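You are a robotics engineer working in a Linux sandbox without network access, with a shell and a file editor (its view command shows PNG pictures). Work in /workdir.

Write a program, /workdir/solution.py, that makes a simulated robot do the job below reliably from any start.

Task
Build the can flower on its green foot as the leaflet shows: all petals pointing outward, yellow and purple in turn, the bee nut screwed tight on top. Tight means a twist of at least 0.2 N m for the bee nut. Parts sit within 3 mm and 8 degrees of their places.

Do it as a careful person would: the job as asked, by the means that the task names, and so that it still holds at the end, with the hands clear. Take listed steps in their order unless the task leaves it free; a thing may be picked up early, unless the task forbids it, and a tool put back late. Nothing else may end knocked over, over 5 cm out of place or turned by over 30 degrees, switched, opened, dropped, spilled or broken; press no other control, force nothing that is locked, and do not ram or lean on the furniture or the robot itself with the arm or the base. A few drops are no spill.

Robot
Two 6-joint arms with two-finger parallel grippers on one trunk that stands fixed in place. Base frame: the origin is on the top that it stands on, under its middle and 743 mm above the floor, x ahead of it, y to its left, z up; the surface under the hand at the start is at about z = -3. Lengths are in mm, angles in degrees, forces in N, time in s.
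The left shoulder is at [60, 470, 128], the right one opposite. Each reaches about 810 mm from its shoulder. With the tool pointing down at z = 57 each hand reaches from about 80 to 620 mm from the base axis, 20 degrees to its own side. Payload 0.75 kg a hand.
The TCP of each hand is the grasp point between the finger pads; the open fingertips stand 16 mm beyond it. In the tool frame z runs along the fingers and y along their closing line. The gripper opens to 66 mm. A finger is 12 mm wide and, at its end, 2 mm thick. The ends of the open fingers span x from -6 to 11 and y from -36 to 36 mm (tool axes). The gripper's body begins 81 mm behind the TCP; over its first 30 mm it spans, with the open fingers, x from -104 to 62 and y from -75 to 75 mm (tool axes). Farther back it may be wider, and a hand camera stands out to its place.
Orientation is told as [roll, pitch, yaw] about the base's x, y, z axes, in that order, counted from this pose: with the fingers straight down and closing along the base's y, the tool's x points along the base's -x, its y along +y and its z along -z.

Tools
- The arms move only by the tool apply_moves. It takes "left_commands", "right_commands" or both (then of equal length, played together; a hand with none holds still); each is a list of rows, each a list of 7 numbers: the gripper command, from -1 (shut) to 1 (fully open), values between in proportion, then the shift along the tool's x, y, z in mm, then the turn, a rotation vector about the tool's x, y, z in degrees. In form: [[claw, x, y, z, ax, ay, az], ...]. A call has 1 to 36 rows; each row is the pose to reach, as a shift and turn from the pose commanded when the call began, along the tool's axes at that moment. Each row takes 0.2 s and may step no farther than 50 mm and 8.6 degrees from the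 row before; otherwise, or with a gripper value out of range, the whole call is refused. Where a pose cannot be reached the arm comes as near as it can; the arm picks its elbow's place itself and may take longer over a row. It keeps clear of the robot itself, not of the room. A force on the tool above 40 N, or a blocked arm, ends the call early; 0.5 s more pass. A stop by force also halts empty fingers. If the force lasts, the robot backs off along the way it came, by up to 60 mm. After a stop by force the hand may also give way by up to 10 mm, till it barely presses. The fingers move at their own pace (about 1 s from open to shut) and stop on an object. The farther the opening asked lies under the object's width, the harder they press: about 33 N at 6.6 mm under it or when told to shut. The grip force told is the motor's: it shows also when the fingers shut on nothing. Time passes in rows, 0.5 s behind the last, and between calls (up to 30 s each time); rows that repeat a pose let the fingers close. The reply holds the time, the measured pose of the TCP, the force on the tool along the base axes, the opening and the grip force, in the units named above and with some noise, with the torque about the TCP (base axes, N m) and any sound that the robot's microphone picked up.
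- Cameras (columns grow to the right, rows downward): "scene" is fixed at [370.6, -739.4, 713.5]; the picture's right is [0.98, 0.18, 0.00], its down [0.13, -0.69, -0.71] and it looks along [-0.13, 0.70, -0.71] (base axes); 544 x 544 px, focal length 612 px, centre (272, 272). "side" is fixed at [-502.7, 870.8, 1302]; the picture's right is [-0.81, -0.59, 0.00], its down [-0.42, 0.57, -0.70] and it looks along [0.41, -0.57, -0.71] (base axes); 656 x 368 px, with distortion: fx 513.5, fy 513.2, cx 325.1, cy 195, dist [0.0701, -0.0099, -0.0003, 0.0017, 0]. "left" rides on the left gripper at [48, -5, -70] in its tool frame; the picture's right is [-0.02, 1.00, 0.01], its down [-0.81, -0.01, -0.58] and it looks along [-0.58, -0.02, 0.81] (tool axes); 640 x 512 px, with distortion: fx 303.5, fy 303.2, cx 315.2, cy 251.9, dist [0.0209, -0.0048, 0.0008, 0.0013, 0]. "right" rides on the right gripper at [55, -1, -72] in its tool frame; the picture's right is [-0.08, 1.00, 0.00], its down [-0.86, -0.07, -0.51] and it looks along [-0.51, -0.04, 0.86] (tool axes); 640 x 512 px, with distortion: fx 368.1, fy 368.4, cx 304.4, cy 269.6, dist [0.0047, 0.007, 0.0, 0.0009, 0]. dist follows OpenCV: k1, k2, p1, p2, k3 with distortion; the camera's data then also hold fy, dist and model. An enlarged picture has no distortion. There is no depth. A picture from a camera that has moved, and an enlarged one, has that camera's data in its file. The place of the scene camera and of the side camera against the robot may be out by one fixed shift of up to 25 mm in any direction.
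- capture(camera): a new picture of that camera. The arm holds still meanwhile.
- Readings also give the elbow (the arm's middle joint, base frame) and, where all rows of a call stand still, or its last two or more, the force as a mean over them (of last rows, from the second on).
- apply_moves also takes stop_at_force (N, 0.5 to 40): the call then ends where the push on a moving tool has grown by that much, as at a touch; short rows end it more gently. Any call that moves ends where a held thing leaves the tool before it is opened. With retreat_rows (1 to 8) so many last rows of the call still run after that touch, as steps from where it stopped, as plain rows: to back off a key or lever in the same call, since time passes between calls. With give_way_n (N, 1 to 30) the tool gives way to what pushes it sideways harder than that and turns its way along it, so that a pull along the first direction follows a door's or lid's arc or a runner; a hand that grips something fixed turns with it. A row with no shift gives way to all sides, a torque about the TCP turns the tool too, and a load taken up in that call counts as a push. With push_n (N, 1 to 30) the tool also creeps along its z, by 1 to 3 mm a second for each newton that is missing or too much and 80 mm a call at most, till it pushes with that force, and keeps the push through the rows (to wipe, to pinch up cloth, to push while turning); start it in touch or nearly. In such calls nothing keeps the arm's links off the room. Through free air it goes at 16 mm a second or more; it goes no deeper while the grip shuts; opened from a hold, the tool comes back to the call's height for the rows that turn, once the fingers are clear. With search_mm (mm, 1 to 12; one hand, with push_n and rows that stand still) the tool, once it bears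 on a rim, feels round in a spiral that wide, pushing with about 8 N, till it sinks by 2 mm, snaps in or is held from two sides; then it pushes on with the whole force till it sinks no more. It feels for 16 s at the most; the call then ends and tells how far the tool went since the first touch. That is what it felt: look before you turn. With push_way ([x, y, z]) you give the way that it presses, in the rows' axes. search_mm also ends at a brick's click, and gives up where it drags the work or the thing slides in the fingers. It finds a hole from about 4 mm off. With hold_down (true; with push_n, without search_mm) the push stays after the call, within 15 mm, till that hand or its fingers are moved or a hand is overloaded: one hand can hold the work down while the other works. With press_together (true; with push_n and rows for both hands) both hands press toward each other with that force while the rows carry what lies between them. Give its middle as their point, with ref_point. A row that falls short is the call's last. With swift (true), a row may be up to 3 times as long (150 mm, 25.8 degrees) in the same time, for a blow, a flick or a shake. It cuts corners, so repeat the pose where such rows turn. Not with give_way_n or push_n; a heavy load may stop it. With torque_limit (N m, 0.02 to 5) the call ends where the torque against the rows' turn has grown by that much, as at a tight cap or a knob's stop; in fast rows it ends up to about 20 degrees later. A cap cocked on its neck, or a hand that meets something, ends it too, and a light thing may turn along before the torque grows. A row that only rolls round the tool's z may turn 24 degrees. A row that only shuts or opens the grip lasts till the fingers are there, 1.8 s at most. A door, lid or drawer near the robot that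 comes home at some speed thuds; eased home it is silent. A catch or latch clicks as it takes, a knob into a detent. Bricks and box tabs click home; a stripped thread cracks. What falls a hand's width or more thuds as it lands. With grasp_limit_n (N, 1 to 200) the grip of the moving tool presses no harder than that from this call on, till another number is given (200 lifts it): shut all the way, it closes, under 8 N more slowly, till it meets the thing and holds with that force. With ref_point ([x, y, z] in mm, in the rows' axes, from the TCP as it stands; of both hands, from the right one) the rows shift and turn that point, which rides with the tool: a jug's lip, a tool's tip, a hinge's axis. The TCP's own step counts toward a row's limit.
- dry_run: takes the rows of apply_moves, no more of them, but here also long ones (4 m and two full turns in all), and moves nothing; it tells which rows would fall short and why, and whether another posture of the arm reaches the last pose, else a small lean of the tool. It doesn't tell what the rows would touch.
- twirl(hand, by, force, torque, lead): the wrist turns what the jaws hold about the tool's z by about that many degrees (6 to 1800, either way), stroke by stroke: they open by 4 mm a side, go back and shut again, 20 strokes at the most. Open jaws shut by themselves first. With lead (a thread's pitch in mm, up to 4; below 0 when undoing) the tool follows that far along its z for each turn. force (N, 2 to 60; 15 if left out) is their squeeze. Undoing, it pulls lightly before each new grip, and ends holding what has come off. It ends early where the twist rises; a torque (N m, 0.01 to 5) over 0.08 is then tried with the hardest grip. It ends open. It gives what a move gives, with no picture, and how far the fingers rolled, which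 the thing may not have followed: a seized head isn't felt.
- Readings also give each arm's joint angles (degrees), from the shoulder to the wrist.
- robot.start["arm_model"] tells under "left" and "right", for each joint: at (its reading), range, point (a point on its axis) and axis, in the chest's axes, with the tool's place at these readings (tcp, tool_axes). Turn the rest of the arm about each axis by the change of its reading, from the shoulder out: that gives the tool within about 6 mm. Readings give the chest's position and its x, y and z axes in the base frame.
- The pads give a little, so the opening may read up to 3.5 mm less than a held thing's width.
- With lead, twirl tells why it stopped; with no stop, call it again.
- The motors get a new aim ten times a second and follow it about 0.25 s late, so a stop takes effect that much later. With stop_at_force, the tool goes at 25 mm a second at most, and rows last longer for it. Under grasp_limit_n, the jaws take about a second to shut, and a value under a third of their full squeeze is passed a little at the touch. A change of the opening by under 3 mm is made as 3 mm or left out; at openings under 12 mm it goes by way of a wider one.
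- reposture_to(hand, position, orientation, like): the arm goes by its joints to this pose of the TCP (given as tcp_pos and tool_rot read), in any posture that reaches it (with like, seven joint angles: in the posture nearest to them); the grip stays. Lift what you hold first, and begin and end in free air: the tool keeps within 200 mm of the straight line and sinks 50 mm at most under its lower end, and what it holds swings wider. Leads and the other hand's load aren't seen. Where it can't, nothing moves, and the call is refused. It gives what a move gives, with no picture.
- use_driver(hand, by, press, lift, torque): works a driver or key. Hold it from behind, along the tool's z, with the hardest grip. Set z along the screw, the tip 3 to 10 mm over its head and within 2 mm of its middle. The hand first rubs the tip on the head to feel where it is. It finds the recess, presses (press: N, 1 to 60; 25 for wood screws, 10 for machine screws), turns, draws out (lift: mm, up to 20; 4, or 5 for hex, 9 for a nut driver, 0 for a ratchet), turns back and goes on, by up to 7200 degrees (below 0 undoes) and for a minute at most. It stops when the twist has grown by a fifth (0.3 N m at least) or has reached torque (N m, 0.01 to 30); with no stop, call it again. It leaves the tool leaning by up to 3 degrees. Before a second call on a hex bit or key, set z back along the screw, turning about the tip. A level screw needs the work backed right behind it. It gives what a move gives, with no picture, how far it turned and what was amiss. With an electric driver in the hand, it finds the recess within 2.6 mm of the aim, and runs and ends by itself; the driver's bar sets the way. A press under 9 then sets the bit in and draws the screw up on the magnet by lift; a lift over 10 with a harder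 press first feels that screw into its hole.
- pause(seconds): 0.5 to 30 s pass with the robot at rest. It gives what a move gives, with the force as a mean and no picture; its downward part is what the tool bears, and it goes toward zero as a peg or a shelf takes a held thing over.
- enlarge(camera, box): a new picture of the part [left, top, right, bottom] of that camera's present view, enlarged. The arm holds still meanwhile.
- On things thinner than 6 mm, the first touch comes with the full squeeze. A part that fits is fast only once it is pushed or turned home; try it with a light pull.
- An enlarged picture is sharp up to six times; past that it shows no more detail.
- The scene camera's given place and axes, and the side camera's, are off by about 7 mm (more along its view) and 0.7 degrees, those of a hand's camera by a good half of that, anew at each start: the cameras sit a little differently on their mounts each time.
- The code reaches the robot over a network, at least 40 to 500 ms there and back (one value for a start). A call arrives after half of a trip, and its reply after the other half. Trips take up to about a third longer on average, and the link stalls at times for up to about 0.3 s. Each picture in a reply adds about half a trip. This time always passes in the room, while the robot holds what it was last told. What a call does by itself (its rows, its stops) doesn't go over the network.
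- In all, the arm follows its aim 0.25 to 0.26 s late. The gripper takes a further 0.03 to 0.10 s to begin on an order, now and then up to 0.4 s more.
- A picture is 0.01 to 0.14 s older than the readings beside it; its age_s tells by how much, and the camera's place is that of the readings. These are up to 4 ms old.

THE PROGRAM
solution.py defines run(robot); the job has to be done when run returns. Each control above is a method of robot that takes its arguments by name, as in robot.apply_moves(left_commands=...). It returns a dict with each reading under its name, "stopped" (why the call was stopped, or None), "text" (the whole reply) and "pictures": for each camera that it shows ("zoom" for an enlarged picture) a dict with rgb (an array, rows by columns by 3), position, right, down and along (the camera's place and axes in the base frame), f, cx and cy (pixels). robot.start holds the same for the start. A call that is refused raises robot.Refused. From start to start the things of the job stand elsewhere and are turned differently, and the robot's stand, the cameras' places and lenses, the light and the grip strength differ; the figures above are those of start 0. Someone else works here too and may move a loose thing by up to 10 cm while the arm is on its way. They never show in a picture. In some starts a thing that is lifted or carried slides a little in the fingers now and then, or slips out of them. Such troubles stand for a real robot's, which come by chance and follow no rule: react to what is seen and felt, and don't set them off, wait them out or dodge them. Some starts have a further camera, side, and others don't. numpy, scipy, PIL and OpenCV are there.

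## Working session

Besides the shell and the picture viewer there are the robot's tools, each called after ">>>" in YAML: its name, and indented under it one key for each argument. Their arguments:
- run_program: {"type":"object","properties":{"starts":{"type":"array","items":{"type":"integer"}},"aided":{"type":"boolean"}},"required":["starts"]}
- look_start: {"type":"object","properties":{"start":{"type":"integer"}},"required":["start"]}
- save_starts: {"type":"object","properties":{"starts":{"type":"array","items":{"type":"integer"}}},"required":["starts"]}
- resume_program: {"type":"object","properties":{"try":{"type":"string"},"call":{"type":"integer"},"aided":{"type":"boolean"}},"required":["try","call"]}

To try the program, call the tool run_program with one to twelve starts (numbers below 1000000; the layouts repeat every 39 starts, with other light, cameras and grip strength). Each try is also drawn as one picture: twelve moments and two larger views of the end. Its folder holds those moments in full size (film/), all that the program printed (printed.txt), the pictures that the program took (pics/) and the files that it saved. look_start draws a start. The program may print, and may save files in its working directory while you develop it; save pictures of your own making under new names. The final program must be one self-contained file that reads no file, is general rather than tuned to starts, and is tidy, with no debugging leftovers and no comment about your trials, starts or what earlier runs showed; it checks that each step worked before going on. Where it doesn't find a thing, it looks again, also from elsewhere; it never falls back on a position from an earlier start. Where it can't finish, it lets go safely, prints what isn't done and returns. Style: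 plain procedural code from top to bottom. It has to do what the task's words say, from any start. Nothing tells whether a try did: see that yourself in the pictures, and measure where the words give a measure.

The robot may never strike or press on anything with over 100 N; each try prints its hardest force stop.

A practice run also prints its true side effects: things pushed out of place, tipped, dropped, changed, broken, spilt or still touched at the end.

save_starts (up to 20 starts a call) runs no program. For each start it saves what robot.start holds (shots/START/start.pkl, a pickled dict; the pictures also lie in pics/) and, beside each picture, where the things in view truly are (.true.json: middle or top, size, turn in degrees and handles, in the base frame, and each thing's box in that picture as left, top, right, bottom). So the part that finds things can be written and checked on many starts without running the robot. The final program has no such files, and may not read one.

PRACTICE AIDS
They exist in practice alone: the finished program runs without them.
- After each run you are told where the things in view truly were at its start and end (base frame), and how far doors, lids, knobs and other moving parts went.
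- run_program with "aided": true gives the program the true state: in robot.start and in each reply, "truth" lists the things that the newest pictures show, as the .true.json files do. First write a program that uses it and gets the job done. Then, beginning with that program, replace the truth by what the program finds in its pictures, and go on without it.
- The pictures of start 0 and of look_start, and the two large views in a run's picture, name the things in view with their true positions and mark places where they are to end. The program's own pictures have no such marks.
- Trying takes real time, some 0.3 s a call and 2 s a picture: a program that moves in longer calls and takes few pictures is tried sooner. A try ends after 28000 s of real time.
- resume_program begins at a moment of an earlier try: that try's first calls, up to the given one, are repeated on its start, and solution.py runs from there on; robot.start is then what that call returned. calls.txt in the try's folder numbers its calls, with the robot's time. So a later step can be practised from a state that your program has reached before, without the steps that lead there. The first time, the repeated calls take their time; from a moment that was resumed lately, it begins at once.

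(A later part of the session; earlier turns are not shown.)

```bash
cd /workdir && cat src/40_pictures.py src/50_fitting.py
```

```text
# ---------------------------------------------------------------- pictures

HUES = {"purple": (255, 315, 0.2), "teal": (148, 192, 0.25), "green": (85, 148, 0.25), "yellow": (46, 75, 0.3),
        "brass": (33, 52, 0.45), "wood": (26, 46, 0.25), "orange": (8, 31, 0.55)}


def take_picture(hand, box=None):
    height, width = LINK["robot"].start["pictures"][hand]["rgb"].shape[:2]
    taken = call("enlarge", camera=hand, box=box or [0, 0, width, height])["pictures"]["zoom"]
    return dict(hand=hand, joints=read_joints(hand), gap=finger_gap(hand), focal=taken["f"],
                centre=np.array([taken["cx"], taken["cy"]]) - 0.5,
                rgb=cv2.GaussianBlur(np.asarray(taken["rgb"], np.float32), (0, 0), 0.8))


def lens_of(hand):
    lens = LINK["robot"].start["pictures"][hand]
    return dict(focal=lens["f"], centre=np.array([lens["cx"], lens["cy"]]), rgb=lens["rgb"])


def zoom_on(hand, points, margin):
    """An enlarged picture that shows these points with a margin round them."""
    lens, local = lens_of(hand), moved(inv(tool_pose(hand) @ ARMS[hand]["mount"]), points)
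    size, spots = np.array(lens["rgb"].shape[1::-1]), pixels(lens, local)
    pad = margin * lens["focal"] / max(local[:, 2].mean(), 50)
    low, high = np.clip(spots.min(0) - pad, 0, size), np.clip(spots.max(0) + pad, 0, size)
    half = size / 2 * np.clip(((high - low) / size).max(), 1 / 6, 1)
    middle = np.clip((low + high) / 2, half, size - half)
    return take_picture(hand, np.round(np.r_[middle - half, middle + half]).astype(int).tolist())


def camera_of(picture):
    return pose_at(picture["hand"], picture["joints"]) @ ARMS[picture["hand"]]["mount"]


def pixels(picture, local):
    return local[..., :2] / np.maximum(local[..., 2:], 5.0) * picture["focal"] + picture["centre"]


def inside(picture, spots, border=3):
    return ((spots >= border) & (spots < np.array(picture["rgb"].shape[1::-1]) - 1 - border)).all(-1)


def on_level(picture, spots, height):
    """Where the rays of these pixels pass a height over the table."""
    camera = camera_of(picture)
    slopes = (np.atleast_2d(spots) - picture["centre"]) / picture["focal"]
    rays = np.c_[slopes, np.ones(len(slopes))] @ camera[:3, :3].T
    return camera[:3, 3] + rays * (WORLD["table"] + height - camera[2, 3]) / np.minimum(rays[:, 2:], -0.05)


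def values_at(image, spots):
    columns, rows = np.clip(np.round(spots), 0, np.array(image.shape[1::-1]) - 1).astype(int).T
    return image[rows, columns]


def grown(mask, reach):
    brush = cv2.getStructuringElement(cv2.MORPH_ELLIPSE, (2 * int(reach) + 1,) * 2)
    return cv2.dilate(mask.astype(np.uint8), brush) > 0


def patches(mask, least):
    """The connected patches of a mask that have at least so many pixels, the largest first."""
    _, labels, stats, _ = cv2.connectedComponentsWithStats(mask.astype(np.uint8), connectivity=4)
    return [labels == i for i in 1 + np.argsort(-stats[1:, 4]) if stats[i, 4] >= least]


def outline_of(mask):
    return cv2.convexHull(cv2.findNonZero(mask.astype(np.uint8)))[:, 0].astype(float)


def finger_solids(gap):
    """The corners of convex solids that cover the fingers, in the tool frame."""
    solids = []
    for side, backs in itertools.product((-1, 1), ((-0.4, 45), (45, 56, 68, 88))):
        corners = []
        for back in backs:
            half, setback, thickness = finger_section(back)
            half += 0.5 if back < 50 else 5
            corners += [[FINGERTIP[0] + x, side * (gap / 2 + setback + y), FINGERTIP[2] - back]
                        for x in (-half, half) for y in (-0.4, thickness + 0.5)]
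        solids.append(np.array(corners))
    return solids


def covered(picture, solids):
    """The pixels that these convex solids cover."""
    mask, back = np.zeros(picture["rgb"].shape[:2], np.uint8), inv(camera_of(picture))
    for corners in solids:
        cv2.fillConvexPoly(mask, cv2.convexHull(np.round(pixels(picture, moved(back, corners))).astype(np.int32)), 1)
    return mask > 0


def finger_mask(picture):
    tool = pose_at(picture["hand"], picture["joints"])
    return covered(picture, [moved(tool, corners) for corners in finger_solids(picture["gap"])])


def parts_mask(picture, parts):
    return covered(picture, [moved(part["pose"], corners) for part in parts for corners in SHAPES[part["kind"]]["corners"]])


def steepness(picture):
    """The change of colour from pixel to pixel, as a share of the brightness."""
    smooth = np.log(cv2.GaussianBlur(picture["rgb"], (0, 0), 0.8) + 25)
    return np.hypot(cv2.Sobel(smooth, -1, 1, 0), cv2.Sobel(smooth, -1, 0, 1)).max(2) / 8


def learn_cast(picture):
    """Takes a camera's colour cast from the grey table."""
    rgb = picture["rgb"]
    plain = rgb[(steepness(picture) < 0.015) & (rgb.min(2) > 70) & (rgb.max(2) < 245) & (rgb.min(2) > 0.65 * rgb.max(2))]
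    if len(plain) > 1000:
        ARMS[picture["hand"]]["casts"].append(np.median(plain / plain.mean(1, keepdims=True), axis=0))


def tones(picture):
    """Hue, saturation and brightness, with the colour cast taken out."""
    if "tones" not in picture:
        cast = np.median(ARMS[picture["hand"]]["casts"] or [np.ones(3)], axis=0)
        picture["tones"] = cv2.split(cv2.cvtColor(np.float32(picture["rgb"] / cast / 255), cv2.COLOR_RGB2HSV))
    return picture["tones"]


def colour_mask(picture, colour):
    hue, saturation, brightness = tones(picture)
    if colour == "white":
        return (saturation < 0.25) & (brightness > 0.25)
    low, high, least = HUES[colour]
    return (hue >= low) & (hue < high) & (saturation > least) & (saturation * brightness > 0.06)


def table_mask(picture):
    """The pixels of a wide picture that show bare table: large, smooth, grey patches."""
    _, saturation, brightness = tones(picture)
    plain = (saturation < 0.16) & (brightness > 0.17) & ~grown(steepness(picture) > 0.025, 1)
    plain &= ~grown(finger_mask(picture), 6)
    return np.any([np.zeros_like(plain)] + patches(plain, (0.27 * picture["focal"]) ** 2), axis=0)


def spots_in(picture):
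    """The outlines, on the table, of what may be parts in a wide picture."""
    table, fingers = table_mask(picture), grown(finger_mask(picture), 8)
    warm = colour_mask(picture, "wood") | colour_mask(picture, "orange") | colour_mask(picture, "brass")
    masks = [colour_mask(picture, colour) for colour in ("purple", "teal", "green", "yellow")]
    masks = [~grown(~grown(mask, 2), 2) for mask in masks + [warm]]
    pale = grown(~grown(table | fingers | (tones(picture)[1] > 0.3), 6), 6)
    spots = []
    for mask in [~table, pale] + masks:
        for patch in patches(mask, 25):
            away, outline = cv2.distanceTransform(np.uint8(~patch), cv2.DIST_L2, 3), outline_of(patch)
            bare = max(table[(away > 4) & (away < reach)].sum() / (away < reach)[away > 4].sum() for reach in (10, 28))
            if bare > 0.22 and not fingers[patch].any() and inside(picture, outline).all():
                points = on_level(picture, outline, 8)
                if 3.5 < spread(points) < 80:
                    spots.append(points)
    return sorted(spots, key=spread, reverse=True)


def spread(points):
    return norm(points - points.mean(0), axis=1).max()


# ---------------------------------------------------------------- finding a part's pose in a picture

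GOOD_FIT = 0.55


def facing_edges(shape, eye):
    """Which edge samples show from this place in the part's frame, unless something is in front."""
    edges = shape["edges"]
    first, second = (np.einsum("ij,ij->i", eye - edges[:, :3], edges[:, i:i + 3]) > 0 for i in (6, 9))
    return np.flatnonzero(np.where(edges[:, 12] < 0, first & second, (first != second) | (first & (edges[:, 12] > 0))))


def behind(points, eye, planes, margin=0.0):
    """Which points a convex solid hides from the eye."""
    slope = (eye - points) @ planes[:, :3].T
    crossing = (margin - points @ planes[:, :3].T - planes[:, 3]) / np.where(slope == 0, 1e-9, slope)
    return np.where(slope < 0, crossing, 0).max(1, initial=0) < np.where(slope >= 0, crossing, 1).min(1, initial=1)


def hand_screens(hand, gap, part=None):
    """What the hand and its load put in the camera's way, as (pose, planes) in the tool frame."""
    screens, load = [(np.eye(4), planes_of(corners)) for corners in finger_solids(gap)], ARMS[hand]["load"]
    if load and load is not part:
        screens += [(inv(load["grasp"]), planes) for planes in SHAPES[load["kind"]]["planes"]]
    return screens


def part_screens(place, part=None):
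    return [(near["pose"], planes) for near in WORLD["parts"] for planes in SHAPES[near["kind"]]["planes"]
            if near is not part and near["state"] in ("loose", "built") and norm(middle_of(near) - place) < 110]


def screens_in(picture, place, part=None):
    tool = pose_at(picture["hand"], picture["joints"])
    return [(tool @ pose, planes) for pose, planes in hand_screens(picture["hand"], picture["gap"], part)] + \
        part_screens(place, part)


def unscreened(points, eye, screens):
    free = np.ones(len(points), bool)
    for pose, planes in screens:
        back = inv(pose)
        free[free] = ~behind(moved(back, points[free]), moved(back, eye), planes, 0.3)
    return free


def middle_of(part):
    return moved(part["pose"], SHAPES[part["kind"]]["middle"])


def seen_edges(picture, kind, pose, screens):
    """The edge samples that the picture shows, and their share of those that face the camera."""
    shape, camera = SHAPES[kind], camera_of(picture)
    eye = moved(inv(pose), camera[:3, 3])
    chosen = facing_edges(shape, eye)
    for piece, planes in enumerate(shape["planes"]):
        chosen = chosen[(shape["edges piece"][chosen] == piece) | ~behind(shape["edges"][chosen, :3], eye, planes, -0.05)]
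    points = moved(pose, shape["edges"][chosen, :3])
    shown = inside(picture, pixels(picture, moved(inv(camera), points))) & unscreened(points, camera[:3, 3], screens)
    return shape["edges"][chosen[shown]], shown.sum() / max(len(shown), 1)


def drawn_edges(picture, local, edges):
    """The pixels of edge samples, and the edges' normals in the picture."""
    spots = pixels(picture, moved(local, edges[:, :3]))
    ways = unit(pixels(picture, moved(local, edges[:, :3] + 0.1 * edges[:, 3:6])) - spots)
    return spots, ways[:, ::-1] * [-1, 1]


def contrasts(picture, spots, normals, reach):
    """The strength of an edge of the right direction at each offset along the normals."""
    step = max(0.5, reach / 20)
    offsets = np.arange(-int(reach / step) - 2, int(reach / step) + 3) * step
    grid = spots[:, None] + normals[:, None] * offsets[:, None]
    left, middle, right = (cv2.remap(picture["rgb"], np.float32(grid + side * normals[:, None, ::-1] * [-1.5, 1.5]),
                                     None, cv2.INTER_LINEAR, borderMode=cv2.BORDER_REPLICATE) for side in (-1, 0, 1))
    mean = (left + middle + right) / 3
    across = norm(mean[:, 2:] - mean[:, :-2], axis=2) / min(2 * step, 3)
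    return offsets[1:-1], np.maximum(across - norm(left - right, axis=2)[:, 1:-1] / 3, 0)


def nearest_edges(picture, spots, normals, reach):
    """How far along each normal the picture's edge lies, and whether there is one."""
    offsets, strength = contrasts(picture, spots, normals, reach)
    before, at, after = strength[:, :-2], strength[:, 1:-1], strength[:, 2:]
    peaks = at * (at >= before) * (at > after) * (at > 1.5)
    best = np.arange(len(spots)), (np.sqrt(peaks) * np.exp(-1.2 * (offsets[1:-1] / reach) ** 2)).argmax(1)
    fine = 0.5 * (before - after)[best] / np.minimum((before - 2 * at + after)[best], -1e-6)
    return offsets[1:-1][best[1]] + np.clip(fine, -1, 1) * (offsets[1] - offsets[0]), peaks[best] > 0


def edge_slopes(picture, local, edges, normals):
    """How many pixels each edge moves for a shift or a turn in the part's own frame."""
    points = moved(local, edges[:, :3])
    pull = np.c_[normals, -(normals * points[:, :2]).sum(1) / points[:, 2]] * picture["focal"] / points[:, 2:]
    pull = pull @ local[:3, :3]
    return np.c_[pull, np.radians(np.cross(edges[:, :3], pull))]


def slide_onto_edges(picture, local, edges, reach, depth):
    """Shifts a pose in the camera's frame to where most of its edges meet edges of the picture."""
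    spots, normals = drawn_edges(picture, local, edges)
    ray = moved(local, edges[:, :3]).mean(0)
    per_mm = picture["focal"] / ray[2]
    steps = np.linspace(-reach, reach, 2 * int(min(reach * per_mm / 1.5, 12)) + 3)
    shifts = np.array(list(itertools.product(steps, steps, np.linspace(-depth, depth, 5))))
    shifts = shifts * [1, 1, 0] + shifts[:, 2:] * unit(ray)
    travels = shifts @ local[:3, :3] @ edge_slopes(picture, local, edges, normals)[:, :3].T
    offsets, strength = contrasts(picture, spots, normals, np.abs(travels).max())
    strength = cv2.GaussianBlur(strength / (strength + 8), (3, 1), 0.6)
    cells = np.round((travels - offsets[0]) / (offsets[1] - offsets[0])).astype(int)
    return shift(*shifts[strength[np.arange(len(edges)), cells].sum(1).argmax()]) @ local


def fit_pose(picture, kind, pose, screens=(), reach=2.0, slack=(8.0, 8.0)):
    """Fits a part's edges to the picture. Slack tells how many mm and degrees the given pose may be off."""
    camera = camera_of(picture)
    prior = local = inv(camera) @ pose
    stiffness = np.diag(np.repeat(slack, 3) ** -2.0)
    per_mm = picture["focal"] / max(moved(local, SHAPES[kind]["middle"])[2], 40)
    widest = max(3.0, per_mm * min(reach, SHAPES[kind]["radius"] / 20))
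    for turn_number, window in enumerate([*np.geomspace(widest, 2.5, 7), 2.5, 2.5]):
        if turn_number % 4 == 0:
            edges, shown = seen_edges(picture, kind, camera @ local, screens)
            if len(edges) < 20:
                return dict(kind=kind, pose=pose, score=0.0, shown=0.0)
        if turn_number == 0:
            local = slide_onto_edges(picture, local, edges[::1 + len(edges) // 160], reach, slack[0] / 2)
        spots, normals = drawn_edges(picture, local, edges)
        gaps, found = nearest_edges(picture, spots, normals, window)
        slopes, step = edge_slopes(picture, local, edges, normals), np.zeros(6)
        for width in window / np.array([1, 2, 3.5]):
            weights = found / (1 + ((gaps - slopes @ step) / width) ** 2) ** 2 * 1200 / len(edges) / window ** 2
            knowledge = slopes.T @ (slopes * weights[:, None])
            step = np.linalg.solve(knowledge + stiffness, slopes.T @ (weights * gaps) + stiffness @ six_of(inv(local) @ prior))
        local = local @ nudge(step)
    score = np.mean(found & (np.abs(gaps - slopes @ step) < max(0.8, 0.1 * per_mm)))
    return dict(kind=kind, pose=camera @ local, local=local, score=score, shown=shown, hand=picture["hand"],
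                joints=picture["joints"], scale=WORLD["scale"], doubt=inv(knowledge + stiffness))


def paint_share(picture, sighting, colour):
    """The share of a part's painted surface that shows this colour, glare left out."""
    shape, local = SHAPES[sighting["kind"]], sighting["local"]
    skin, eye = shape["skin"][shape["painted"]], inv(local)[:3, 3]
    skin = skin[np.einsum("ij,ij->i", unit(eye - skin[:, :3]), skin[:, 3:]) > 0.3]
    spots = pixels(picture, moved(local, skin[:, :3]))
    spots = spots[inside(picture, spots) & ~values_at(finger_mask(picture), spots)]
    right = values_at(colour_mask(picture, colour), spots)
    glare = ~right & (values_at(picture["rgb"], spots).max(1, initial=0) > 205) & (values_at(tones(picture)[1], spots) < 0.3)
    return right.sum() / (3 + np.sum(~glare))


def turned_rests(kind, rests):
    """The given poses, each turned about the vertical in fine steps."""
    period, step = SHAPES[kind]["period"], min(20.0, 300 / SHAPES[kind]["radius"])
    return [turn("z", angle) @ rest for rest in rests
            for angle in np.arange(0, max(period, 1) if abs(rest[2, 2]) > 0.9999 else 360, step)]


def likely_poses(picture, kind, patch, place, rests, count):
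    """The best of the given ways to lie near a place, by coarse edges and by a patch of the part's colour."""
    shape, camera = SHAPES[kind], camera_of(picture)
    back = inv(camera)
    cell = max(0.5, shape["radius"] / 42)
    shrink = min(1.0, moved(back, place)[2] / picture["focal"] / cell)
    small = dict(focal=picture["focal"] * shrink, centre=(picture["centre"] + 0.5) * shrink - 0.5)
    corner = pixels(small, moved(back, place)) - 64
    small["centre"] = small["centre"] - corner
    rgb, paint = (cv2.warpAffine(cv2.resize(image, None, fx=shrink, fy=shrink, interpolation=cv2.INTER_AREA),
                                 np.c_[np.eye(2), -corner], (128, 128), borderMode=cv2.BORDER_REPLICATE)
                  for image in (picture["rgb"], np.float32(patch)))
    slope = (cv2.Sobel(rgb, -1, 1, 0) + 1j * cv2.Sobel(rgb, -1, 0, 1)) / 8
    grain = (slope ** 2).sum(2) / ((np.abs(slope) ** 2).sum(2) + 60)
    waves = np.fft.fftfreq(128) ** 2
    grain, paint = np.fft.fft2(grain) * np.exp(-16 * (waves + waves[:, None])), np.fft.fft2(paint)
    skin, ranked = shape["skin"][shape["painted"]], []
    for rest in rests:
        local = back @ shift(*(place - moved(rest, shape["middle"]))[:2], WORLD["table"]) @ rest
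        eye = inv(local)[:3, 3]
        spots, normals = drawn_edges(small, local, shape["edges"][facing_edges(shape, eye)])
        facing = np.maximum(np.einsum("ij,ij->i", unit(eye - skin[:, :3]), skin[:, 3:]), 0)
        match = 0
        for seen, where, weights in ((grain, spots, (normals @ [1, 1j]) ** 2 / len(spots)),
                                     (paint, pixels(small, moved(local, skin[:, :3])), 0.3 * facing / facing.sum())):
            pattern = np.zeros((128, 128), np.complex64)
            np.add.at(pattern, tuple(np.round(where[:, ::-1]).astype(int).T % 128), weights)
            match = match + seen * np.fft.fft2(pattern).conj()
        match = np.fft.ifft2(match).real
        way = wrap(np.array(np.unravel_index(match.argmax(), match.shape))[::-1], 128)
        middle = moved(camera @ local, shape["middle"])
        target = on_level(picture, pixels(picture, moved(back, middle)) + way / shrink, middle[2] - WORLD["table"])[0]
        ranked.append((match.max(), shift(*target - middle) @ camera @ local))
    chosen = []
    for _, pose in sorted(ranked, key=lambda entry: -entry[0]):
        if len(chosen) < count and all(np.trace(pose[:3, :3].T @ taken[:3, :3]) < 2.94 for taken in chosen):
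            chosen.append(pose)
    return chosen


def best_fit(picture, kind, colour, poses, part=None, **options):
    """The best fit from these poses, if it is good and the part has its colour."""
    screens, best = screens_in(picture, poses[0][:3, 3], part), None
    for pose in poses:
        sighting = fit_pose(picture, kind, pose, screens, **options)
        if 0.33 < sighting["score"]:
            again = fit_pose(picture, kind, sighting["pose"], screens, **dict(options, reach=1.2))
            sighting = again if again["score"] > sighting["score"] - 0.03 else sighting
        if sighting["score"] > (best["score"] if best else GOOD_FIT) and paint_share(picture, sighting, colour) > 0.35:
            best = dict(sighting, colour=colour)
            if best["score"] > 0.85:
                break
    return best


def ways_to_lie(kind, thorough):
    """The poses in which a part is looked for: the common ones, or the rare ones and any slant."""
    rests = SHAPES[kind]["rests"]
    if not thorough:
        racked = [shift(z=12)] if kind == "large petal" else []
        return turned_rests(kind, [*rests.values(), *racked] if "petal" in kind else [rests["upright"]])
    slants = [turn("y", pitch) @ turn("x", roll) for pitch in (-40, -12, 15) for roll in range(15, 360, 30)]
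    if "petal" not in kind:
        slants = [*list(rests.values())[1:], turn("x", 20)]
    return turned_rests(kind, [shift(z=-moved(pose, SHAPES[kind]["hull"])[:, 2].min()) @ pose for pose in slants])
```

```bash
cd /workdir && cat src/60_survey.py dev/hooks.py dev/e5.py dev/off.py dev/use.sh dev/build.sh dev/truth.py
```

```text
# ---------------------------------------------------------------- looking over the table, and calibrating

SURVEY = np.array([[75, -40, 130, -5, 35, -160], [65, 10, 65, -30, 80, -150], [60, -15, 95, -25, 110, -85],
                   [45, 30, 35, 25, 105, 130], [30, -10, 105, 10, 40, 120], [-25, -40, 120, 35, 115, 45],
                   [20, -5, 90, -40, 95, -65], [15, -40, 120, -30, 65, -155]], float)
PATCH_AREAS = {"foot": (2500, 11000), "bead": (130, 650), "leaves": (200, 2300), "large disc": (2200, 7500),
               "small disc": (1600, 5500), "large petal": (35, 2600), "small petal": (35, 1800),
               "dome": (250, 1000), "bee": (50, 1000)}


def same_part(a, b, reach):
    if (a["kind"], a["colour"]) != (b["kind"], b["colour"]) or norm(middle_of(a) - middle_of(b)) > reach:
        return False
    return norm(six_of(inv(a["pose"]) @ twisted_like(b["kind"], b["pose"], a["pose"]))[3:]) < 22


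def twisted_like(kind, pose, model):
    """Of the poses that look the same as this one, the one that is turned most like the model."""
    relative, period = pose[:3, :3].T @ model[:3, :3], SHAPES[kind]["period"]
    twist = np.degrees(np.arctan2(relative[1, 0] - relative[0, 1], relative[0, 0] + relative[1, 1]))
    return pose @ turn("z", twist - wrap(twist, period) if period else twist)


def leeway(hand):
    """How far off, in mm, this hand's camera may still place a thing."""
    views = {sighting["joints"].round().tobytes() for sighting in WORLD["sightings"] if sighting["hand"] == hand}
    return (50, 40, 22, 12)[min(len(views), 3)]


def refind(picture, part):
    """Looks for a known part at or near its place."""
    kind, colour, rest = part["kind"], part["colour"], shift(z=-WORLD["table"]) @ part["pose"]
    twists = (0,) if not SHAPES[kind]["period"] else (0, -5, 5)
    poses = likely_poses(picture, kind, colour_mask(picture, colour), middle_of(part),
                         [turn("z", twist) @ rest for twist in twists], 1)
    sighting = best_fit(picture, kind, colour, poses + [part["pose"]], part)
    return sighting if sighting and same_part(part, sighting, max(15, leeway(picture["hand"]))) else None


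def recognise(picture, kind, colour, patch, thorough):
    place = on_level(picture, outline_of(patch), 10).mean(0)
    poses = likely_poses(picture, kind, patch, place, ways_to_lie(kind, thorough), 8 if thorough else 4)
    doubt = leeway(picture["hand"])
    sighting = best_fit(picture, kind, colour, poses, slack=(doubt * 0.7, 10.0))
    if sighting and sighting["shown"] > 0.55:
        lowest = moved(sighting["pose"], SHAPES[kind]["hull"])[:, 2].min() - WORLD["table"]
        if abs(lowest - 3) < doubt:
            return sighting
    return None


def parts_in(picture, outline, thorough=False):
    """Sightings of the parts within an outline on the table."""
    region, place = covered(picture, [outline]), outline.mean(0)
    per_mm = picture["focal"] / moved(inv(camera_of(picture)), place)[2]
    known = [part for part in WORLD["parts"] if part["state"] in ("loose", "built")]
    found = [refind(picture, part) for part in known
             if part["state"] == "loose" and norm((middle_of(part) - place)[:2]) < spread(outline) + 10]
    found = [sighting for sighting in found if sighting]
    for kind, colour in wanted() if WORLD["surveyed"] else KIT:
        free = ~grown(parts_mask(picture, found + known * WORLD["surveyed"]), 5)
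        if kind == "spacer":
            places = patches(region & free, 250 * per_mm ** 2)[:1] if not found else []
        else:
            least, most = np.array(PATCH_AREAS[kind]) * per_mm ** 2
            places = [patch for patch in patches(~grown(~grown(colour_mask(picture, colour), 3), 3) & free, least)
                      if patch.sum() < most and region[patch].mean() > 0.4][:2]
        for patch in places:
            sighting = recognise(picture, kind, colour, patch, False)
            sighting = sighting or thorough and recognise(picture, kind, colour, patch, True)
            if sighting and all(norm(middle_of(sighting) - middle_of(earlier)) > 8 for earlier in found):
                found.append(sighting)
    return found


def wanted():
    """The kinds and colours of which parts are still missing."""
    have = [(part["kind"], part["colour"]) for part in WORLD["parts"] if part["state"] != "lost"]
    return [sort for sort, count in KIT.items() if have.count(sort) < count]


def sighted_pose(sighting, scale=None):
    local = sighting["local"]
    return camera_of(sighting) @ frame(local[:3, :3], local[:3, 3] * (scale or WORLD["scale"]) / sighting["scale"])


def group_sightings():
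    """Makes a part of each group of sightings that agree."""
    WORLD["parts"] = []
    for sighting in sorted(WORLD["sightings"], key=lambda sighting: -sighting["score"]):
        sighting["pose"] = sighted_pose(sighting)
        near = [part for part in WORLD["parts"] if same_part(
            part, sighting, 8 + max(leeway(sighting["hand"]), leeway(part["sightings"][0]["hand"])))]
        if near:
            min(near, key=lambda part: norm(middle_of(part) - middle_of(sighting)))["sightings"].append(sighting)
        else:
            WORLD["parts"].append(new_part(sighting))


def new_part(sighting):
    return dict(kind=sighting["kind"], colour=sighting["colour"], pose=sighting["pose"], state="loose",
                sightings=[sighting], failed=[])


def resting_errors(kind, pose, table):
    """How far a part that stands upright is from standing level on the table, in units of what is usual."""
    rest = SHAPES[kind]["rests"]["upright"]
    if angle_between(pose[2, :3], rest[2, :3]) > 12:
        return np.zeros(3)
    usual = [1.0, 1.5, 0.5] if "petal" in kind else [0.1, 0.1, 0.2]
    return np.r_[np.degrees(pose[2, :2] - rest[2, :2]), pose[2, 3] - rest[2, 3] - table] / usual


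def sighting_weights(sighting):
    local, radius = sighting["local"], SHAPES[sighting["kind"]]["radius"]
    ray = local[:3, 3] @ local[:3, :3] * (0.001 + 0.06 / radius)
    floor = np.diag([0.2, 0.2, 0.2, 0.2, 0.2, 0.15 if SHAPES[sighting["kind"]]["period"] else 1000]) ** 2
    floor[:3, :3] += np.outer(ray, ray)
    return np.linalg.cholesky(inv(sighting["doubt"] + floor)).T


def apply_calibration(values):
    for hand, (offsets, slip) in zip(HANDS, values[:24].reshape(2, 2, 6)):
        ARMS[hand].update(offsets=offsets, mount=ARMS[hand]["told_mount"] @ nudge(slip))
    WORLD["table"] = values[24]


def calibration_errors(values, changes):
    """For each part, how far its sightings are from its pose, and its pose from resting on the table."""
    apply_calibration(values)
    errors = []
    for part, change in zip(WORLD["parts"], changes):
        pose = part["pose"] @ nudge(change)
        rows = [np.r_[resting_errors(part["kind"], pose, values[24]), 0, 0, 0]]
        for sighting in part["sightings"]:
            seen = sighted_pose(sighting, values[25] / 100)
            rows.append(sighting["weights"] @ six_of(inv(seen) @ twisted_like(part["kind"], pose, seen)))
        errors += rows
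    return np.array(errors)


def calibrate(rounds=2):
    """Solves for the joints' offsets, the cameras' mounts, the table's height, the parts' size and their poses."""
    usual = np.r_[np.zeros(24), -4, 96.5]
    spreads = np.r_[np.tile([2, 1, 1, 4, 2, 4, 2.5, 2.5, 3.5, 0.4, 0.4, 0.4], 2), 6, 3]
    values = WORLD.get("calibration", usual)
    group_sightings()
    parts = WORLD["parts"]
    owners = np.repeat(range(len(parts)), [1 + len(part["sightings"]) for part in parts])
    still = np.zeros((len(parts), 6))
    for tolerance in np.geomspace(40, 3, rounds) if parts else ():
        errors = calibration_errors(values, still)
        slopes = np.zeros((len(errors), 6, 26 + still.size))
        for i, step in enumerate(np.eye(26) / 100):
            slopes[:, :, i] = (calibration_errors(values + step, still) - errors) * 100
        for i, step in enumerate(np.eye(6) / 100):
            slopes[range(len(errors)), :, 26 + 6 * owners + i] = (calibration_errors(values, still + step) - errors) * 100
        stiffness = np.r_[spreads, np.full(still.size, 100)] ** -2.0
        step = np.zeros(len(stiffness))
        for width in np.geomspace(5 * tolerance, 3, 4):
            weights = 1 / np.hypot(1, norm(errors + slopes @ step, axis=1) / width)
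            rows, rest = (slopes * weights[:, None, None]).reshape(-1, len(step)), (errors * weights[:, None]).ravel()
            step = np.linalg.solve(rows.T @ rows + np.diag(stiffness),
                                   stiffness * np.r_[usual - values, still.ravel()] - rows.T @ rest)
        values = values + step[:26]
        for part, change in zip(parts, step[26:].reshape(-1, 6)):
            part["pose"] = part["pose"] @ nudge(change)
    WORLD["calibration"] = values
    apply_calibration(values)
    build_shapes(values[25] / 100)


def known_at(outline):
    """The known part that fills this outline, if there is one."""
    for part in WORLD["parts"]:
        if part["state"] in ("loose", "built"):
            if cKDTree(part_cloud(part)[:, :2]).query(outline[:, :2])[0].max() < 22:
                return part
    return None


def look_round(hand, thorough=False):
    """Takes a wide picture and a close one of each thing in it that is new or helps to calibrate."""
    wide = take_picture(hand)
    learn_cast(wide)
    outlines = []
    for outline in spots_in(wide):
        if all(norm(outline.mean(0) - earlier.mean(0)) > 0.75 * spread(earlier) for earlier in outlines):
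            outlines.append(outline)
    eye = camera_of(wide)[:3, 3]
    outlines = [(outline, known_at(outline)) for outline in outlines if norm(outline.mean(0) - eye) < 560]
    new = [outline for outline, part in outlines if not part
           and (thorough or sum(norm(outline.mean(0) - place) < 15 for place in WORLD["blanks"]) < 2)]
    known = sorted(((outline, part) for outline, part in outlines if part and not WORLD["surveyed"]),
                   key=lambda pair: 12 * len(pair[1]["sightings"]) - min(SHAPES[pair[1]["kind"]]["radius"], 45))
    sightings = []
    for outline in new + [outline for outline, _ in known[:5]]:
        found = parts_in(zoom_on(hand, outline, 14 if spread(outline) > 14 else 45), outline, thorough)
        sightings += [sighting for sighting in found if not any(same_part(sighting, seen, 8) for seen in sightings)]
        if not found:
            WORLD["blanks"].append(outline.mean(0))
    return wide, sightings


def survey():
    """Looks over the table with both hands, finds the parts and calibrates the arms on them."""
    views = []
    for hand, joints in itertools.product(HANDS, SURVEY):
        travel(hand, joints)
        wide, sightings = look_round(hand)
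        views.append(wide)
        WORLD["sightings"] += [dict(sighting, weights=sighting_weights(sighting)) for sighting in sightings]
        if sightings:
            calibrate()
    calibrate(rounds=3)
    WORLD["surveyed"] = True
    return views


def begin(robot):
    set_up_arms(robot)
    WORLD.update(table=-4.0, parts=[], sightings=[], blanks=[], fixed=robot_cloud(), surveyed=False)
    build_shapes(0.965)
    for hand in HANDS:
        start = read_joints(hand)
        drawn_in = np.r_[start[0], PARKED[1:]]
        follow(hand, swing_path(hand, start, drawn_in) + swing_path(hand, drawn_in, PARKED), swift=True)



# ======== development hooks
import pickle, time, os, sys
np.set_printoptions(precision=2, suppress=True, linewidth=200)
LOG = []; COUNT = dict(calls=0, pics=0); T0 = time.time(); DBG = open('dbg.txt', 'w', buffering=1)
def dbg(*a): print('[%d %.0fs p%d]' % (COUNT['calls'], LINK['last']['t'], COUNT['pics'] - 1), *a, file=DBG)
_call = call
def _strip(r):
    d = {a: b for a, b in r.items() if a != 'pictures'}
    if r.get('pictures'): d['pictures'] = {c: {a: b for a, b in p.items() if a != 'rgb'} for c, p in r['pictures'].items()}
    return d
def call(name, **k):
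    if not LOG: LOG.append(('start', None, _strip(LINK['robot'].start), {}))
    COUNT['calls'] += 1; r = _call(name, **k); d = _strip(r)
    if r.get('pictures'):
        COUNT['pics'] += 1; d['npic'] = COUNT['pics']; d['q'] = {h: read_joints(h) for h in HANDS}
    if 'truth' in r: LINK['truth'] = r['truth']
    if r.get('stopped'): dbg('STOPPED', name, r['stopped'])
    for line in r.get('text', '').split('\n'):
        if 'sound' in line or 'heard' in line: dbg('SOUND', line)
    LOG.append((name, k, d, {h: ARMS[h]['command'] for h in HANDS}))
    return r
def note(*a): NOTES.append((COUNT['pics'] - 1, pickle.dumps(a)))
NOTES = []
def save_log(): pickle.dump(LOG, open('log.pkl', 'wb')); pickle.dump(NOTES, open('notes.pkl', 'wb'))
def snap(light=False):
    W = dict(WORLD)
    if light: W.update(fixed=None, parts=[dict(p, sightings=[{'hand': s['hand']} for s in p['sightings']]) for p in W['parts']], sightings=[{k: s[k] for k in ('hand', 'joints')} for s in W['sightings']], clutter=None)
    return W, ARMS
def checkpoint(): pickle.dump(snap(), open('state_%d.pkl' % COUNT['calls'], 'wb'))
_parts_in = parts_in
def parts_in(picture, outline, thorough=False):
    t = time.process_time(); r = _parts_in(picture, outline, thorough); note('parts_in', outline, thorough, r, snap(True))
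    if WORLD['surveyed']: dbg('parts_in', outline.mean(0).round(), round(spread(outline)), [(s['kind'], s['colour'], round(s['score'], 2)) for s in r], round(time.process_time() - t, 1))
    return r
def run(robot):
    try:
        begin(robot); survey(); checkpoint()
        print(WORLD['calibration'],wanted(),len(WORLD['parts']),COUNT,round(time.time()-T0),round(time.process_time()))
    finally: save_log()
import sys,pickle,glob,time; sys.path.insert(0,'/workdir')
import main as M
from main import *
from mont import mont
np.set_printoptions(precision=2,suppress=True,linewidth=200)
def load(run):
    L=pickle.load(open(f'/workdir/runs/{run}/log.pkl','rb')); k=run.split('start')[1]
    class Rb: start=dict(L[0][2])
    import json
    Rb.start['pictures']={h:dict(json.load(open(f'/workdir/runs/{run}/pics/000_{h}.json')),rgb=np.zeros((512,640,3))) for h in HANDS} if 'pictures' not in L[0][2] else {h:dict(p,rgb=np.zeros((512,640,3))) for h,p in L[0][2]['pictures'].items()}
    set_up_arms(Rb); build_shapes(.965); WORLD.update(table=-4,parts=[],fixed=robot_cloud())
    fs=[f for f in sorted(glob.glob(f'/workdir/runs/{run}/pics/*.png'),key=lambda f:int(f.split('/')[-1].split('_')[0])) if '/000_' not in f]
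    out=[]
    for n,k,d,c in L:
        if 'left_tcp_pos' in d: last=d
        if 'npic' in d and len(out)<len(fs):
            p=list(d['pictures'].values())[0]; h=k['camera']
            out.append(dict(file=fs[len(out)],hand=h,joints=d['q'].get(h),gap=last.get(h+'_finger_gap'),focal=p['f'],centre=np.array([p['cx'],p['cy']])-.5,truth=d.get('truth'),t=last['t'],tag=p.get('tag'),box=k.get('box')))
    return L,out
def pic(p): return dict(p,rgb=cv2.GaussianBlur(cv2.imread(p['file'])[:,:,::-1].astype(np.float32),(0,0),.8))
def bgr(p): return np.ascontiguousarray(p['rgb'][:,:,::-1].clip(0,255).astype(np.uint8))
def overlay(p,S,im=None):
    im=bgr(p) if im is None else im
    for i,s in enumerate(S):
        if 'local' not in s: continue
        E,_=seen_edges(p,s['kind'],camera_of(p)@s['local'],screens_in(p,np.full(3,9999.))); uv,n=drawn_edges(p,s['local'],E); d,f=nearest_edges(p,uv,n,2.5)
        for u,o in zip(uv,f&(abs(d)<1)): cv2.circle(im,tuple(np.round(u*16).astype(int)),26,(0,255,0) if o else (0,0,255),-1,cv2.LINE_AA,4)
        cv2.putText(im,'%s %.2f'%(s['kind'],s['score']),(5,500-36*i),0,1.2,(255,0,0),2)
    return im
#!/bin/bash
cd /workdir && dev/build.sh && cat main.py dev/hooks.py dev/$1.py > solution.py && python3 -m py_compile solution.py
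#!/bin/bash
cd /workdir && cat src/*.py > main.py && python3 -m py_compile main.py
import json, glob
def things(k):
    out={}
    for f in glob.glob(f'/workdir/shots/{k}/pics/*.true.json'):
        for t in json.load(open(f))['things']:
            out[(t['name'],tuple(t.get('centre',t.get('top'))))]=t
    return list(out.values())
```

>>> run_program:
  starts: [15,22,38,9,0,29]
  aided: true

```text
start 15: the program ran to its end; ended at 124 s after 179 calls; force stops 0; side effects: none; picture: runs/015_start15/film.png
truly, at the start (base frame, mm): flower foot middle [363.0, -35.0, 69.0], turned 144.0 degrees; long stem bead middle [97.0, 280.0, 7.0], turned -124.0 degrees; pair of leaves middle [470.0, -29.0, 2.0], turned -79.0 degrees; long stem bead middle [403.0, -149.0, 7.0], turned 167.0 degrees; large slotted disc middle [314.0, -163.0, 7.0], turned -74.0 degrees; spacer bead middle [159.0, 213.0, 3.0], turned 158.0 degrees; small slotted disc middle [204.0, 131.0, 7.0], turned -103.0 degrees; domed bead middle [266.0, -62.0, 2.0], turned -28.0 degrees; large petal middle [213.0, -234.0, -1.0], turned -100.0 degrees; large petal middle [415.0, -287.0, 10.0], turned -37.0 degrees; large petal middle [198.0, -84.0, -1.0], turned 88.0 degrees; large petal middle [28.0, -166.0, -1.0], turned -132.0 degrees; large petal middle [239.0, -322.0, -1.0], turned 21.0 degrees; large petal middle [370.0, -295.0, 6.0], turned -10.0 degrees; small petal middle [443.0, 350.0, 7.0], turned -6.0 degrees; small petal middle [297.0, 134.0, 7.0], turned 135.0 degrees
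truly, at the end (base frame, mm): flower foot middle [363.0, -35.0, 69.0], turned 144.0 degrees; long stem bead middle [97.0, 280.0, 7.0], turned -124.0 degrees; pair of leaves middle [470.0, -29.0, 2.0], turned -79.0 degrees; long stem bead middle [403.0, -149.0, 7.0], turned 167.0 degrees; large slotted disc middle [314.0, -163.0, 7.0], turned -74.0 degrees; spacer bead middle [159.0, 213.0, 3.0], turned 158.0 degrees; small slotted disc middle [204.0, 131.0, 7.0], turned -103.0 degrees; domed bead middle [266.0, -62.0, 2.0], turned -28.0 degrees; large petal middle [213.0, -234.0, -1.0], turned -100.0 degrees; large petal middle [415.0, -287.0, 10.0], turned -37.0 degrees; large petal middle [198.0, -84.0, -1.0], turned 88.0 degrees; large petal middle [28.0, -166.0, -1.0], turned -132.0 degrees; large petal middle [239.0, -322.0, -1.0], turned 21.0 degrees; large petal middle [370.0, -295.0, 6.0], turned -10.0 degrees; small petal middle [443.0, 350.0, 7.0], turned -6.0 degrees; small petal middle [297.0, 134.0, 7.0], turned 135.0 degrees
[ 0.12  0.08 -0.25 -1.33  0.17  0.33  4.19  2.39 -6.23 -0.1  -0.06 -0.15  0.63  0.04 -0.46 -1.28 -0.53 -0.11 -0.46  1.83  4.3   0.25 -0.14 -0.1  -2.2  94.92] [] 21 {'calls': 179, 'pics': 160} 236 25

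start 22: the program ran to its end; ended at 117 s after 176 calls; force stops 0; side effects: none; picture: runs/015_start22/film.png
truly, at the start (base frame, mm): flower foot middle [348.0, 81.0, 72.0], turned 180.0 degrees; long stem bead middle [177.0, 193.0, 9.0], turned 70.0 degrees; pair of leaves middle [431.0, 27.0, 4.0], turned -102.0 degrees; long stem bead middle [222.0, 236.0, 9.0], turned -11.0 degrees; large slotted disc middle [403.0, 206.0, 9.0], turned -129.0 degrees; spacer bead middle [320.0, 349.0, 5.0], turned -154.0 degrees; small slotted disc middle [350.0, -85.0, 9.0], turned -140.0 degrees; domed bead middle [454.0, -87.0, 4.0], turned -46.0 degrees; large petal middle [249.0, 11.0, 0.0], turned 81.0 degrees; large petal middle [340.0, -288.0, 12.0], turned -52.0 degrees; large petal middle [141.0, 26.0, 0.0], turned 90.0 degrees; large petal middle [139.0, -241.0, 0.0], turned -149.0 degrees; large petal middle [228.0, -287.0, 8.0], turned -164.0 degrees; large petal middle [133.0, -118.0, 0.0], turned -153.0 degrees; small petal middle [80.0, 167.0, 9.0], turned -32.0 degrees; small petal middle [529.0, 355.0, 9.0], turned -8.0 degrees
truly, at the end (base frame, mm): flower foot middle [348.0, 81.0, 72.0], turned 180.0 degrees; long stem bead middle [177.0, 193.0, 9.0], turned 70.0 degrees; pair of leaves middle [431.0, 27.0, 4.0], turned -102.0 degrees; long stem bead middle [222.0, 236.0, 9.0], turned -11.0 degrees; large slotted disc middle [403.0, 206.0, 9.0], turned -129.0 degrees; spacer bead middle [320.0, 349.0, 5.0], turned -154.0 degrees; small slotted disc middle [350.0, -85.0, 9.0], turned -140.0 degrees; domed bead middle [454.0, -87.0, 4.0], turned -46.0 degrees; large petal middle [249.0, 11.0, 0.0], turned 81.0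 degrees; large petal middle [340.0, -288.0, 12.0], turned -52.0 degrees; large petal middle [141.0, 26.0, 0.0], turned 90.0 degrees; large petal middle [139.0, -241.0, 0.0], turned -149.0 degrees; large petal middle [228.0, -287.0, 8.0], turned -164.0 degrees; large petal middle [133.0, -118.0, 0.0], turned -153.0 degrees; small petal middle [80.0, 167.0, 9.0], turned -32.0 degrees; small petal middle [529.0, 355.0, 9.0], turned -8.0 degrees
[-0.01 -0.07 -0.58 -0.74  2.01 -0.68  0.   -0.77 -5.77  0.05 -0.3  -0.18  0.64  0.02 -0.25 -1.48  0.1   1.69 -2.21 -1.91 -4.77 -0.42 -0.18  0.   -0.06 96.67] [] 21 {'calls': 176, 'pics': 157} 223 23

start 38: the program ran to its end; ended at 204 s after 182 calls; force stops 0; side effects: none; picture: runs/015_start38/film.png
truly, at the start (base frame, mm): flower foot middle [343.0, 281.0, 65.0], turned -94.0 degrees; long stem bead middle [130.0, 248.0, 4.0], turned -104.0 degrees; pair of leaves middle [224.0, 310.0, -1.0], turned -102.0 degrees; long stem bead middle [286.0, 438.0, 4.0], turned 155.0 degrees; large slotted disc middle [337.0, 157.0, 4.0], turned -100.0 degrees; spacer bead middle [423.0, 606.0, 0.0], turned 132.0 degrees; small slotted disc middle [435.0, 412.0, 4.0], turned -93.0 degrees; domed bead middle [440.0, 337.0, -1.0], turned 138.0 degrees; large petal middle [488.0, -110.0, -4.0], turned -85.0 degrees; large petal middle [295.0, -66.0, -4.0], turned -154.0 degrees; large petal middle [159.0, 52.0, -4.0], turned 152.0 degrees; large petal middle [444.0, 157.0, -4.0], turned -108.0 degrees; large petal middle [434.0, 35.0, -4.0], turned -140.0 degrees; large petal middle [570.0, -13.0, -4.0], turned -22.0 degrees; small petal middle [245.0, 478.0, 4.0], turned -96.0 degrees; small petal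 middle [481.0, 647.0, 4.0], turned 102.0 degrees
truly, at the end (base frame, mm): flower foot middle [343.0, 281.0, 65.0], turned -94.0 degrees; long stem bead middle [130.0, 248.0, 4.0], turned -104.0 degrees; pair of leaves middle [224.0, 310.0, -1.0], turned -102.0 degrees; long stem bead middle [286.0, 438.0, 4.0], turned 155.0 degrees; large slotted disc middle [337.0, 157.0, 4.0], turned -100.0 degrees; spacer bead middle [423.0, 606.0, 0.0], turned 132.0 degrees; small slotted disc middle [435.0, 412.0, 4.0], turned -93.0 degrees; domed bead middle [440.0, 337.0, -1.0], turned 138.0 degrees; large petal middle [488.0, -110.0, -4.0], turned -85.0 degrees; large petal middle [295.0, -66.0, -4.0], turned -154.0 degrees; large petal middle [159.0, 52.0, -4.0], turned 152.0 degrees; large petal middle [444.0, 157.0, -4.0], turned -108.0 degrees; large petal middle [434.0, 35.0, -4.0], turned -140.0 degrees; large petal middle [570.0, -13.0, -4.0], turned -22.0 degrees; small petal middle [245.0, 478.0, 4.0], turned -96.0 degrees; small petal middle [481.0, 647.0, 4.0], turned 102.0 degrees
[-0.23  0.08  0.42 -0.62  1.42 -1.91  0.37 -1.52 -4.43 -0.23 -0.02 -0.03  0.26  0.45 -0.21  0.52  0.57  3.87 -4.29  0.58  2.23 -0.42  0.2   0.25 -8.71 93.66] [] 21 {'calls': 182, 'pics': 163} 290 27

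start 9: the program ran to its end; ended at 93 s after 164 calls; force stops 0; side effects: none; picture: runs/015_start9/film.png
truly, at the start (base frame, mm): flower foot middle [349.0, -6.0, 70.0], turned -112.0 degrees; long stem bead middle [255.0, 209.0, 8.0], turned -163.0 degrees; pair of leaves middle [348.0, 204.0, 3.0], turned -11.0 degrees; long stem bead middle [173.0, 271.0, 8.0], turned 89.0 degrees; large slotted disc middle [371.0, -145.0, 8.0], turned -13.0 degrees; spacer bead middle [90.0, 15.0, 4.0], turned -43.0 degrees; small slotted disc middle [283.0, 116.0, 8.0], turned -176.0 degrees; domed bead middle [392.0, 113.0, 3.0], turned -60.0 degrees; large petal middle [168.0, -305.0, 0.0], turned 18.0 degrees; large petal middle [170.0, -158.0, 0.0], turned -33.0 degrees; large petal middle [267.0, -167.0, 0.0], turned 53.0 degrees; large petal middle [377.0, -329.0, 0.0], turned 158.0 degrees; large petal middle [155.0, -80.0, 0.0], turned -21.0 degrees; large petal middle [489.0, -273.0, 0.0], turned -17.0 degrees; small petal middle [380.0, 274.0, 9.0], turned -147.0 degrees; small petal middle [120.0, 210.0, 8.0], turned 149.0 degrees
truly, at the end (base frame, mm): flower foot middle [349.0, -6.0, 70.0], turned -112.0 degrees; long stem bead middle [255.0, 209.0, 8.0], turned -163.0 degrees; pair of leaves middle [348.0, 204.0, 3.0], turned -11.0 degrees; long stem bead middle [173.0, 271.0, 8.0], turned 89.0 degrees; large slotted disc middle [371.0, -145.0, 8.0], turned -13.0 degrees; spacer bead middle [90.0, 15.0, 4.0], turned -43.0 degrees; small slotted disc middle [283.0, 116.0, 8.0], turned -176.0 degrees; domed bead middle [392.0, 113.0, 3.0], turned -60.0 degrees; large petal middle [168.0, -305.0, 0.0], turned 18.0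 degrees; large petal middle [170.0, -158.0, 0.0], turned -33.0 degrees; large petal middle [267.0, -167.0, 0.0], turned 53.0 degrees; large petal middle [377.0, -329.0, 0.0], turned 158.0 degrees; large petal middle [155.0, -80.0, 0.0], turned -21.0 degrees; large petal middle [489.0, -273.0, 0.0], turned -17.0 degrees; small petal middle [380.0, 274.0, 9.0], turned -147.0 degrees; small petal middle [120.0, 210.0, 8.0], turned 149.0 degrees
[-1.11 -0.01 -0.51  2.95  0.93 -1.53  2.76  0.31  5.83 -0.34  0.11  0.05 -0.77 -0.25 -0.34  2.03  1.04  1.65 -0.05  1.68 -2.88  0.01 -0.27 -0.18 -1.11 94.01] [] 21 {'calls': 164, 'pics': 145} 204 24

start 0: the program ran to its end; ended at 105 s after 180 calls; force stops 0; side effects: none; picture: runs/015_start0/film.png
truly, at the start (base frame, mm): flower foot middle [148.0, 49.0, 71.0], turned 98.0 degrees; long stem bead middle [232.0, 20.0, 8.0], turned -172.0 degrees; pair of leaves middle [407.0, -26.0, 3.0], turned 6.0 degrees; long stem bead middle [178.0, 148.0, 8.0], turned 109.0 degrees; large slotted disc middle [338.0, -226.0, 8.0], turned -75.0 degrees; spacer bead middle [240.0, -131.0, 4.0], turned -59.0 degrees; small slotted disc middle [414.0, 65.0, 8.0], turned -76.0 degrees; domed bead middle [465.0, -366.0, 3.0], turned 26.0 degrees; large petal middle [342.0, -102.0, -1.0], turned -27.0 degrees; large petal middle [289.0, -3.0, -1.0], turned -7.0 degrees; large petal middle [198.0, -361.0, 7.0], turned 141.0 degrees; large petal middle [138.0, -101.0, -1.0], turned 26.0 degrees; large petal middle [109.0, -231.0, -1.0], turned 157.0 degrees; large petal middle [422.0, -216.0, -1.0], turned -163.0 degrees; small petal middle [417.0, 208.0, 7.0], turned -133.0 degrees; small petal middle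 [417.0, -122.0, 7.0], turned -94.0 degrees
truly, at the end (base frame, mm): flower foot middle [148.0, 49.0, 71.0], turned 98.0 degrees; long stem bead middle [232.0, 20.0, 8.0], turned -172.0 degrees; pair of leaves middle [407.0, -26.0, 3.0], turned 6.0 degrees; long stem bead middle [178.0, 148.0, 8.0], turned 109.0 degrees; large slotted disc middle [338.0, -226.0, 8.0], turned -75.0 degrees; spacer bead middle [240.0, -131.0, 4.0], turned -59.0 degrees; small slotted disc middle [414.0, 65.0, 8.0], turned -76.0 degrees; domed bead middle [465.0, -366.0, 3.0], turned 26.0 degrees; large petal middle [342.0, -102.0, -1.0], turned -27.0 degrees; large petal middle [289.0, -3.0, -1.0], turned -7.0 degrees; large petal middle [198.0, -361.0, 7.0], turned 141.0 degrees; large petal middle [138.0, -101.0, -1.0], turned 26.0 degrees; large petal middle [109.0, -231.0, -1.0], turned 157.0 degrees; large petal middle [422.0, -216.0, -1.0], turned -163.0 degrees; small petal middle [417.0, 208.0, 7.0], turned -133.0 degrees; small petal middle [417.0, -122.0, 7.0], turned -94.0 degrees
[-0.09  0.34  0.33 -1.58 -1.01 -1.62  2.93 -4.25  8.45 -0.36 -0.05 -0.09  1.15  0.6  -0.55 -0.74 -3.2   4.94  1.68 -1.87  5.37 -0.05 -0.18 -0.1  -6.53 97.35] [] 22 {'calls': 180, 'pics': 161} 222 27

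start 29: the program ran to its end; ended at 101 s after 173 calls; force stops 0; side effects: none; picture: runs/015_start29/film.png
truly, at the start (base frame, mm): flower foot middle [378.0, 0.0, 68.0], turned 170.0 degrees; long stem bead middle [422.0, 68.0, 7.0], turned 114.0 degrees; pair of leaves middle [477.0, -63.0, 2.0], turned -93.0 degrees; long stem bead middle [265.0, 21.0, 7.0], turned -67.0 degrees; large slotted disc middle [341.0, 101.0, 7.0], turned -3.0 degrees; spacer bead middle [246.0, -14.0, 3.0], turned 162.0 degrees; small slotted disc middle [277.0, -154.0, 7.0], turned -157.0 degrees; domed bead middle [519.0, -314.0, 2.0], turned 78.0 degrees; large petal middle [159.0, -139.0, -1.0], turned -92.0 degrees; large petal middle [377.0, -321.0, 15.0], turned -95.0 degrees; large petal middle [199.0, -398.0, -1.0], turned -121.0 degrees; large petal middle [109.0, -255.0, -1.0], turned 140.0 degrees; large petal middle [358.0, -123.0, -1.0], turned -161.0 degrees; large petal middle [451.0, -199.0, -1.0], turned 95.0 degrees; small petal middle [149.0, -36.0, 7.0], turned 64.0 degrees; small petal middle [188.0, 241.0, 7.0], turned -7.0 degrees
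truly, at the end (base frame, mm): flower foot middle [378.0, 0.0, 68.0], turned 170.0 degrees; long stem bead middle [422.0, 68.0, 7.0], turned 114.0 degrees; pair of leaves middle [477.0, -63.0, 2.0], turned -93.0 degrees; long stem bead middle [265.0, 21.0, 7.0], turned -67.0 degrees; large slotted disc middle [341.0, 101.0, 7.0], turned -3.0 degrees; spacer bead middle [246.0, -14.0, 3.0], turned 162.0 degrees; small slotted disc middle [277.0, -154.0, 7.0], turned -157.0 degrees; domed bead middle [519.0, -314.0, 2.0], turned 78.0 degrees; large petal middle [159.0, -139.0, -1.0], turned -92.0 degrees; large petal middle [377.0, -321.0, 15.0], turned -95.0 degrees; large petal middle [199.0, -398.0, -1.0], turned -121.0 degrees; large petal middle [109.0, -255.0, -1.0], turned 140.0 degrees; large petal middle [358.0, -123.0, -1.0], turned -161.0 degrees; large petal middle [451.0, -199.0, -1.0], turned 95.0 degrees; small petal middle [149.0, -36.0, 7.0], turned 64.0 degrees; small petal middle [188.0, 241.0, 7.0], turned -7.0 degrees
[ 0.15  0.11  0.    2.1  -3.67 -0.12  4.11  1.05  3.21 -0.09 -0.13 -0.19 -0.07  0.08  0.34 -1.87 -0.92 -3.49 -0.03 -0.85  4.39  0.36 -0.35 -0.22 -5.29 93.27] [] 21 {'calls': 173, 'pics': 154} 212 25
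```

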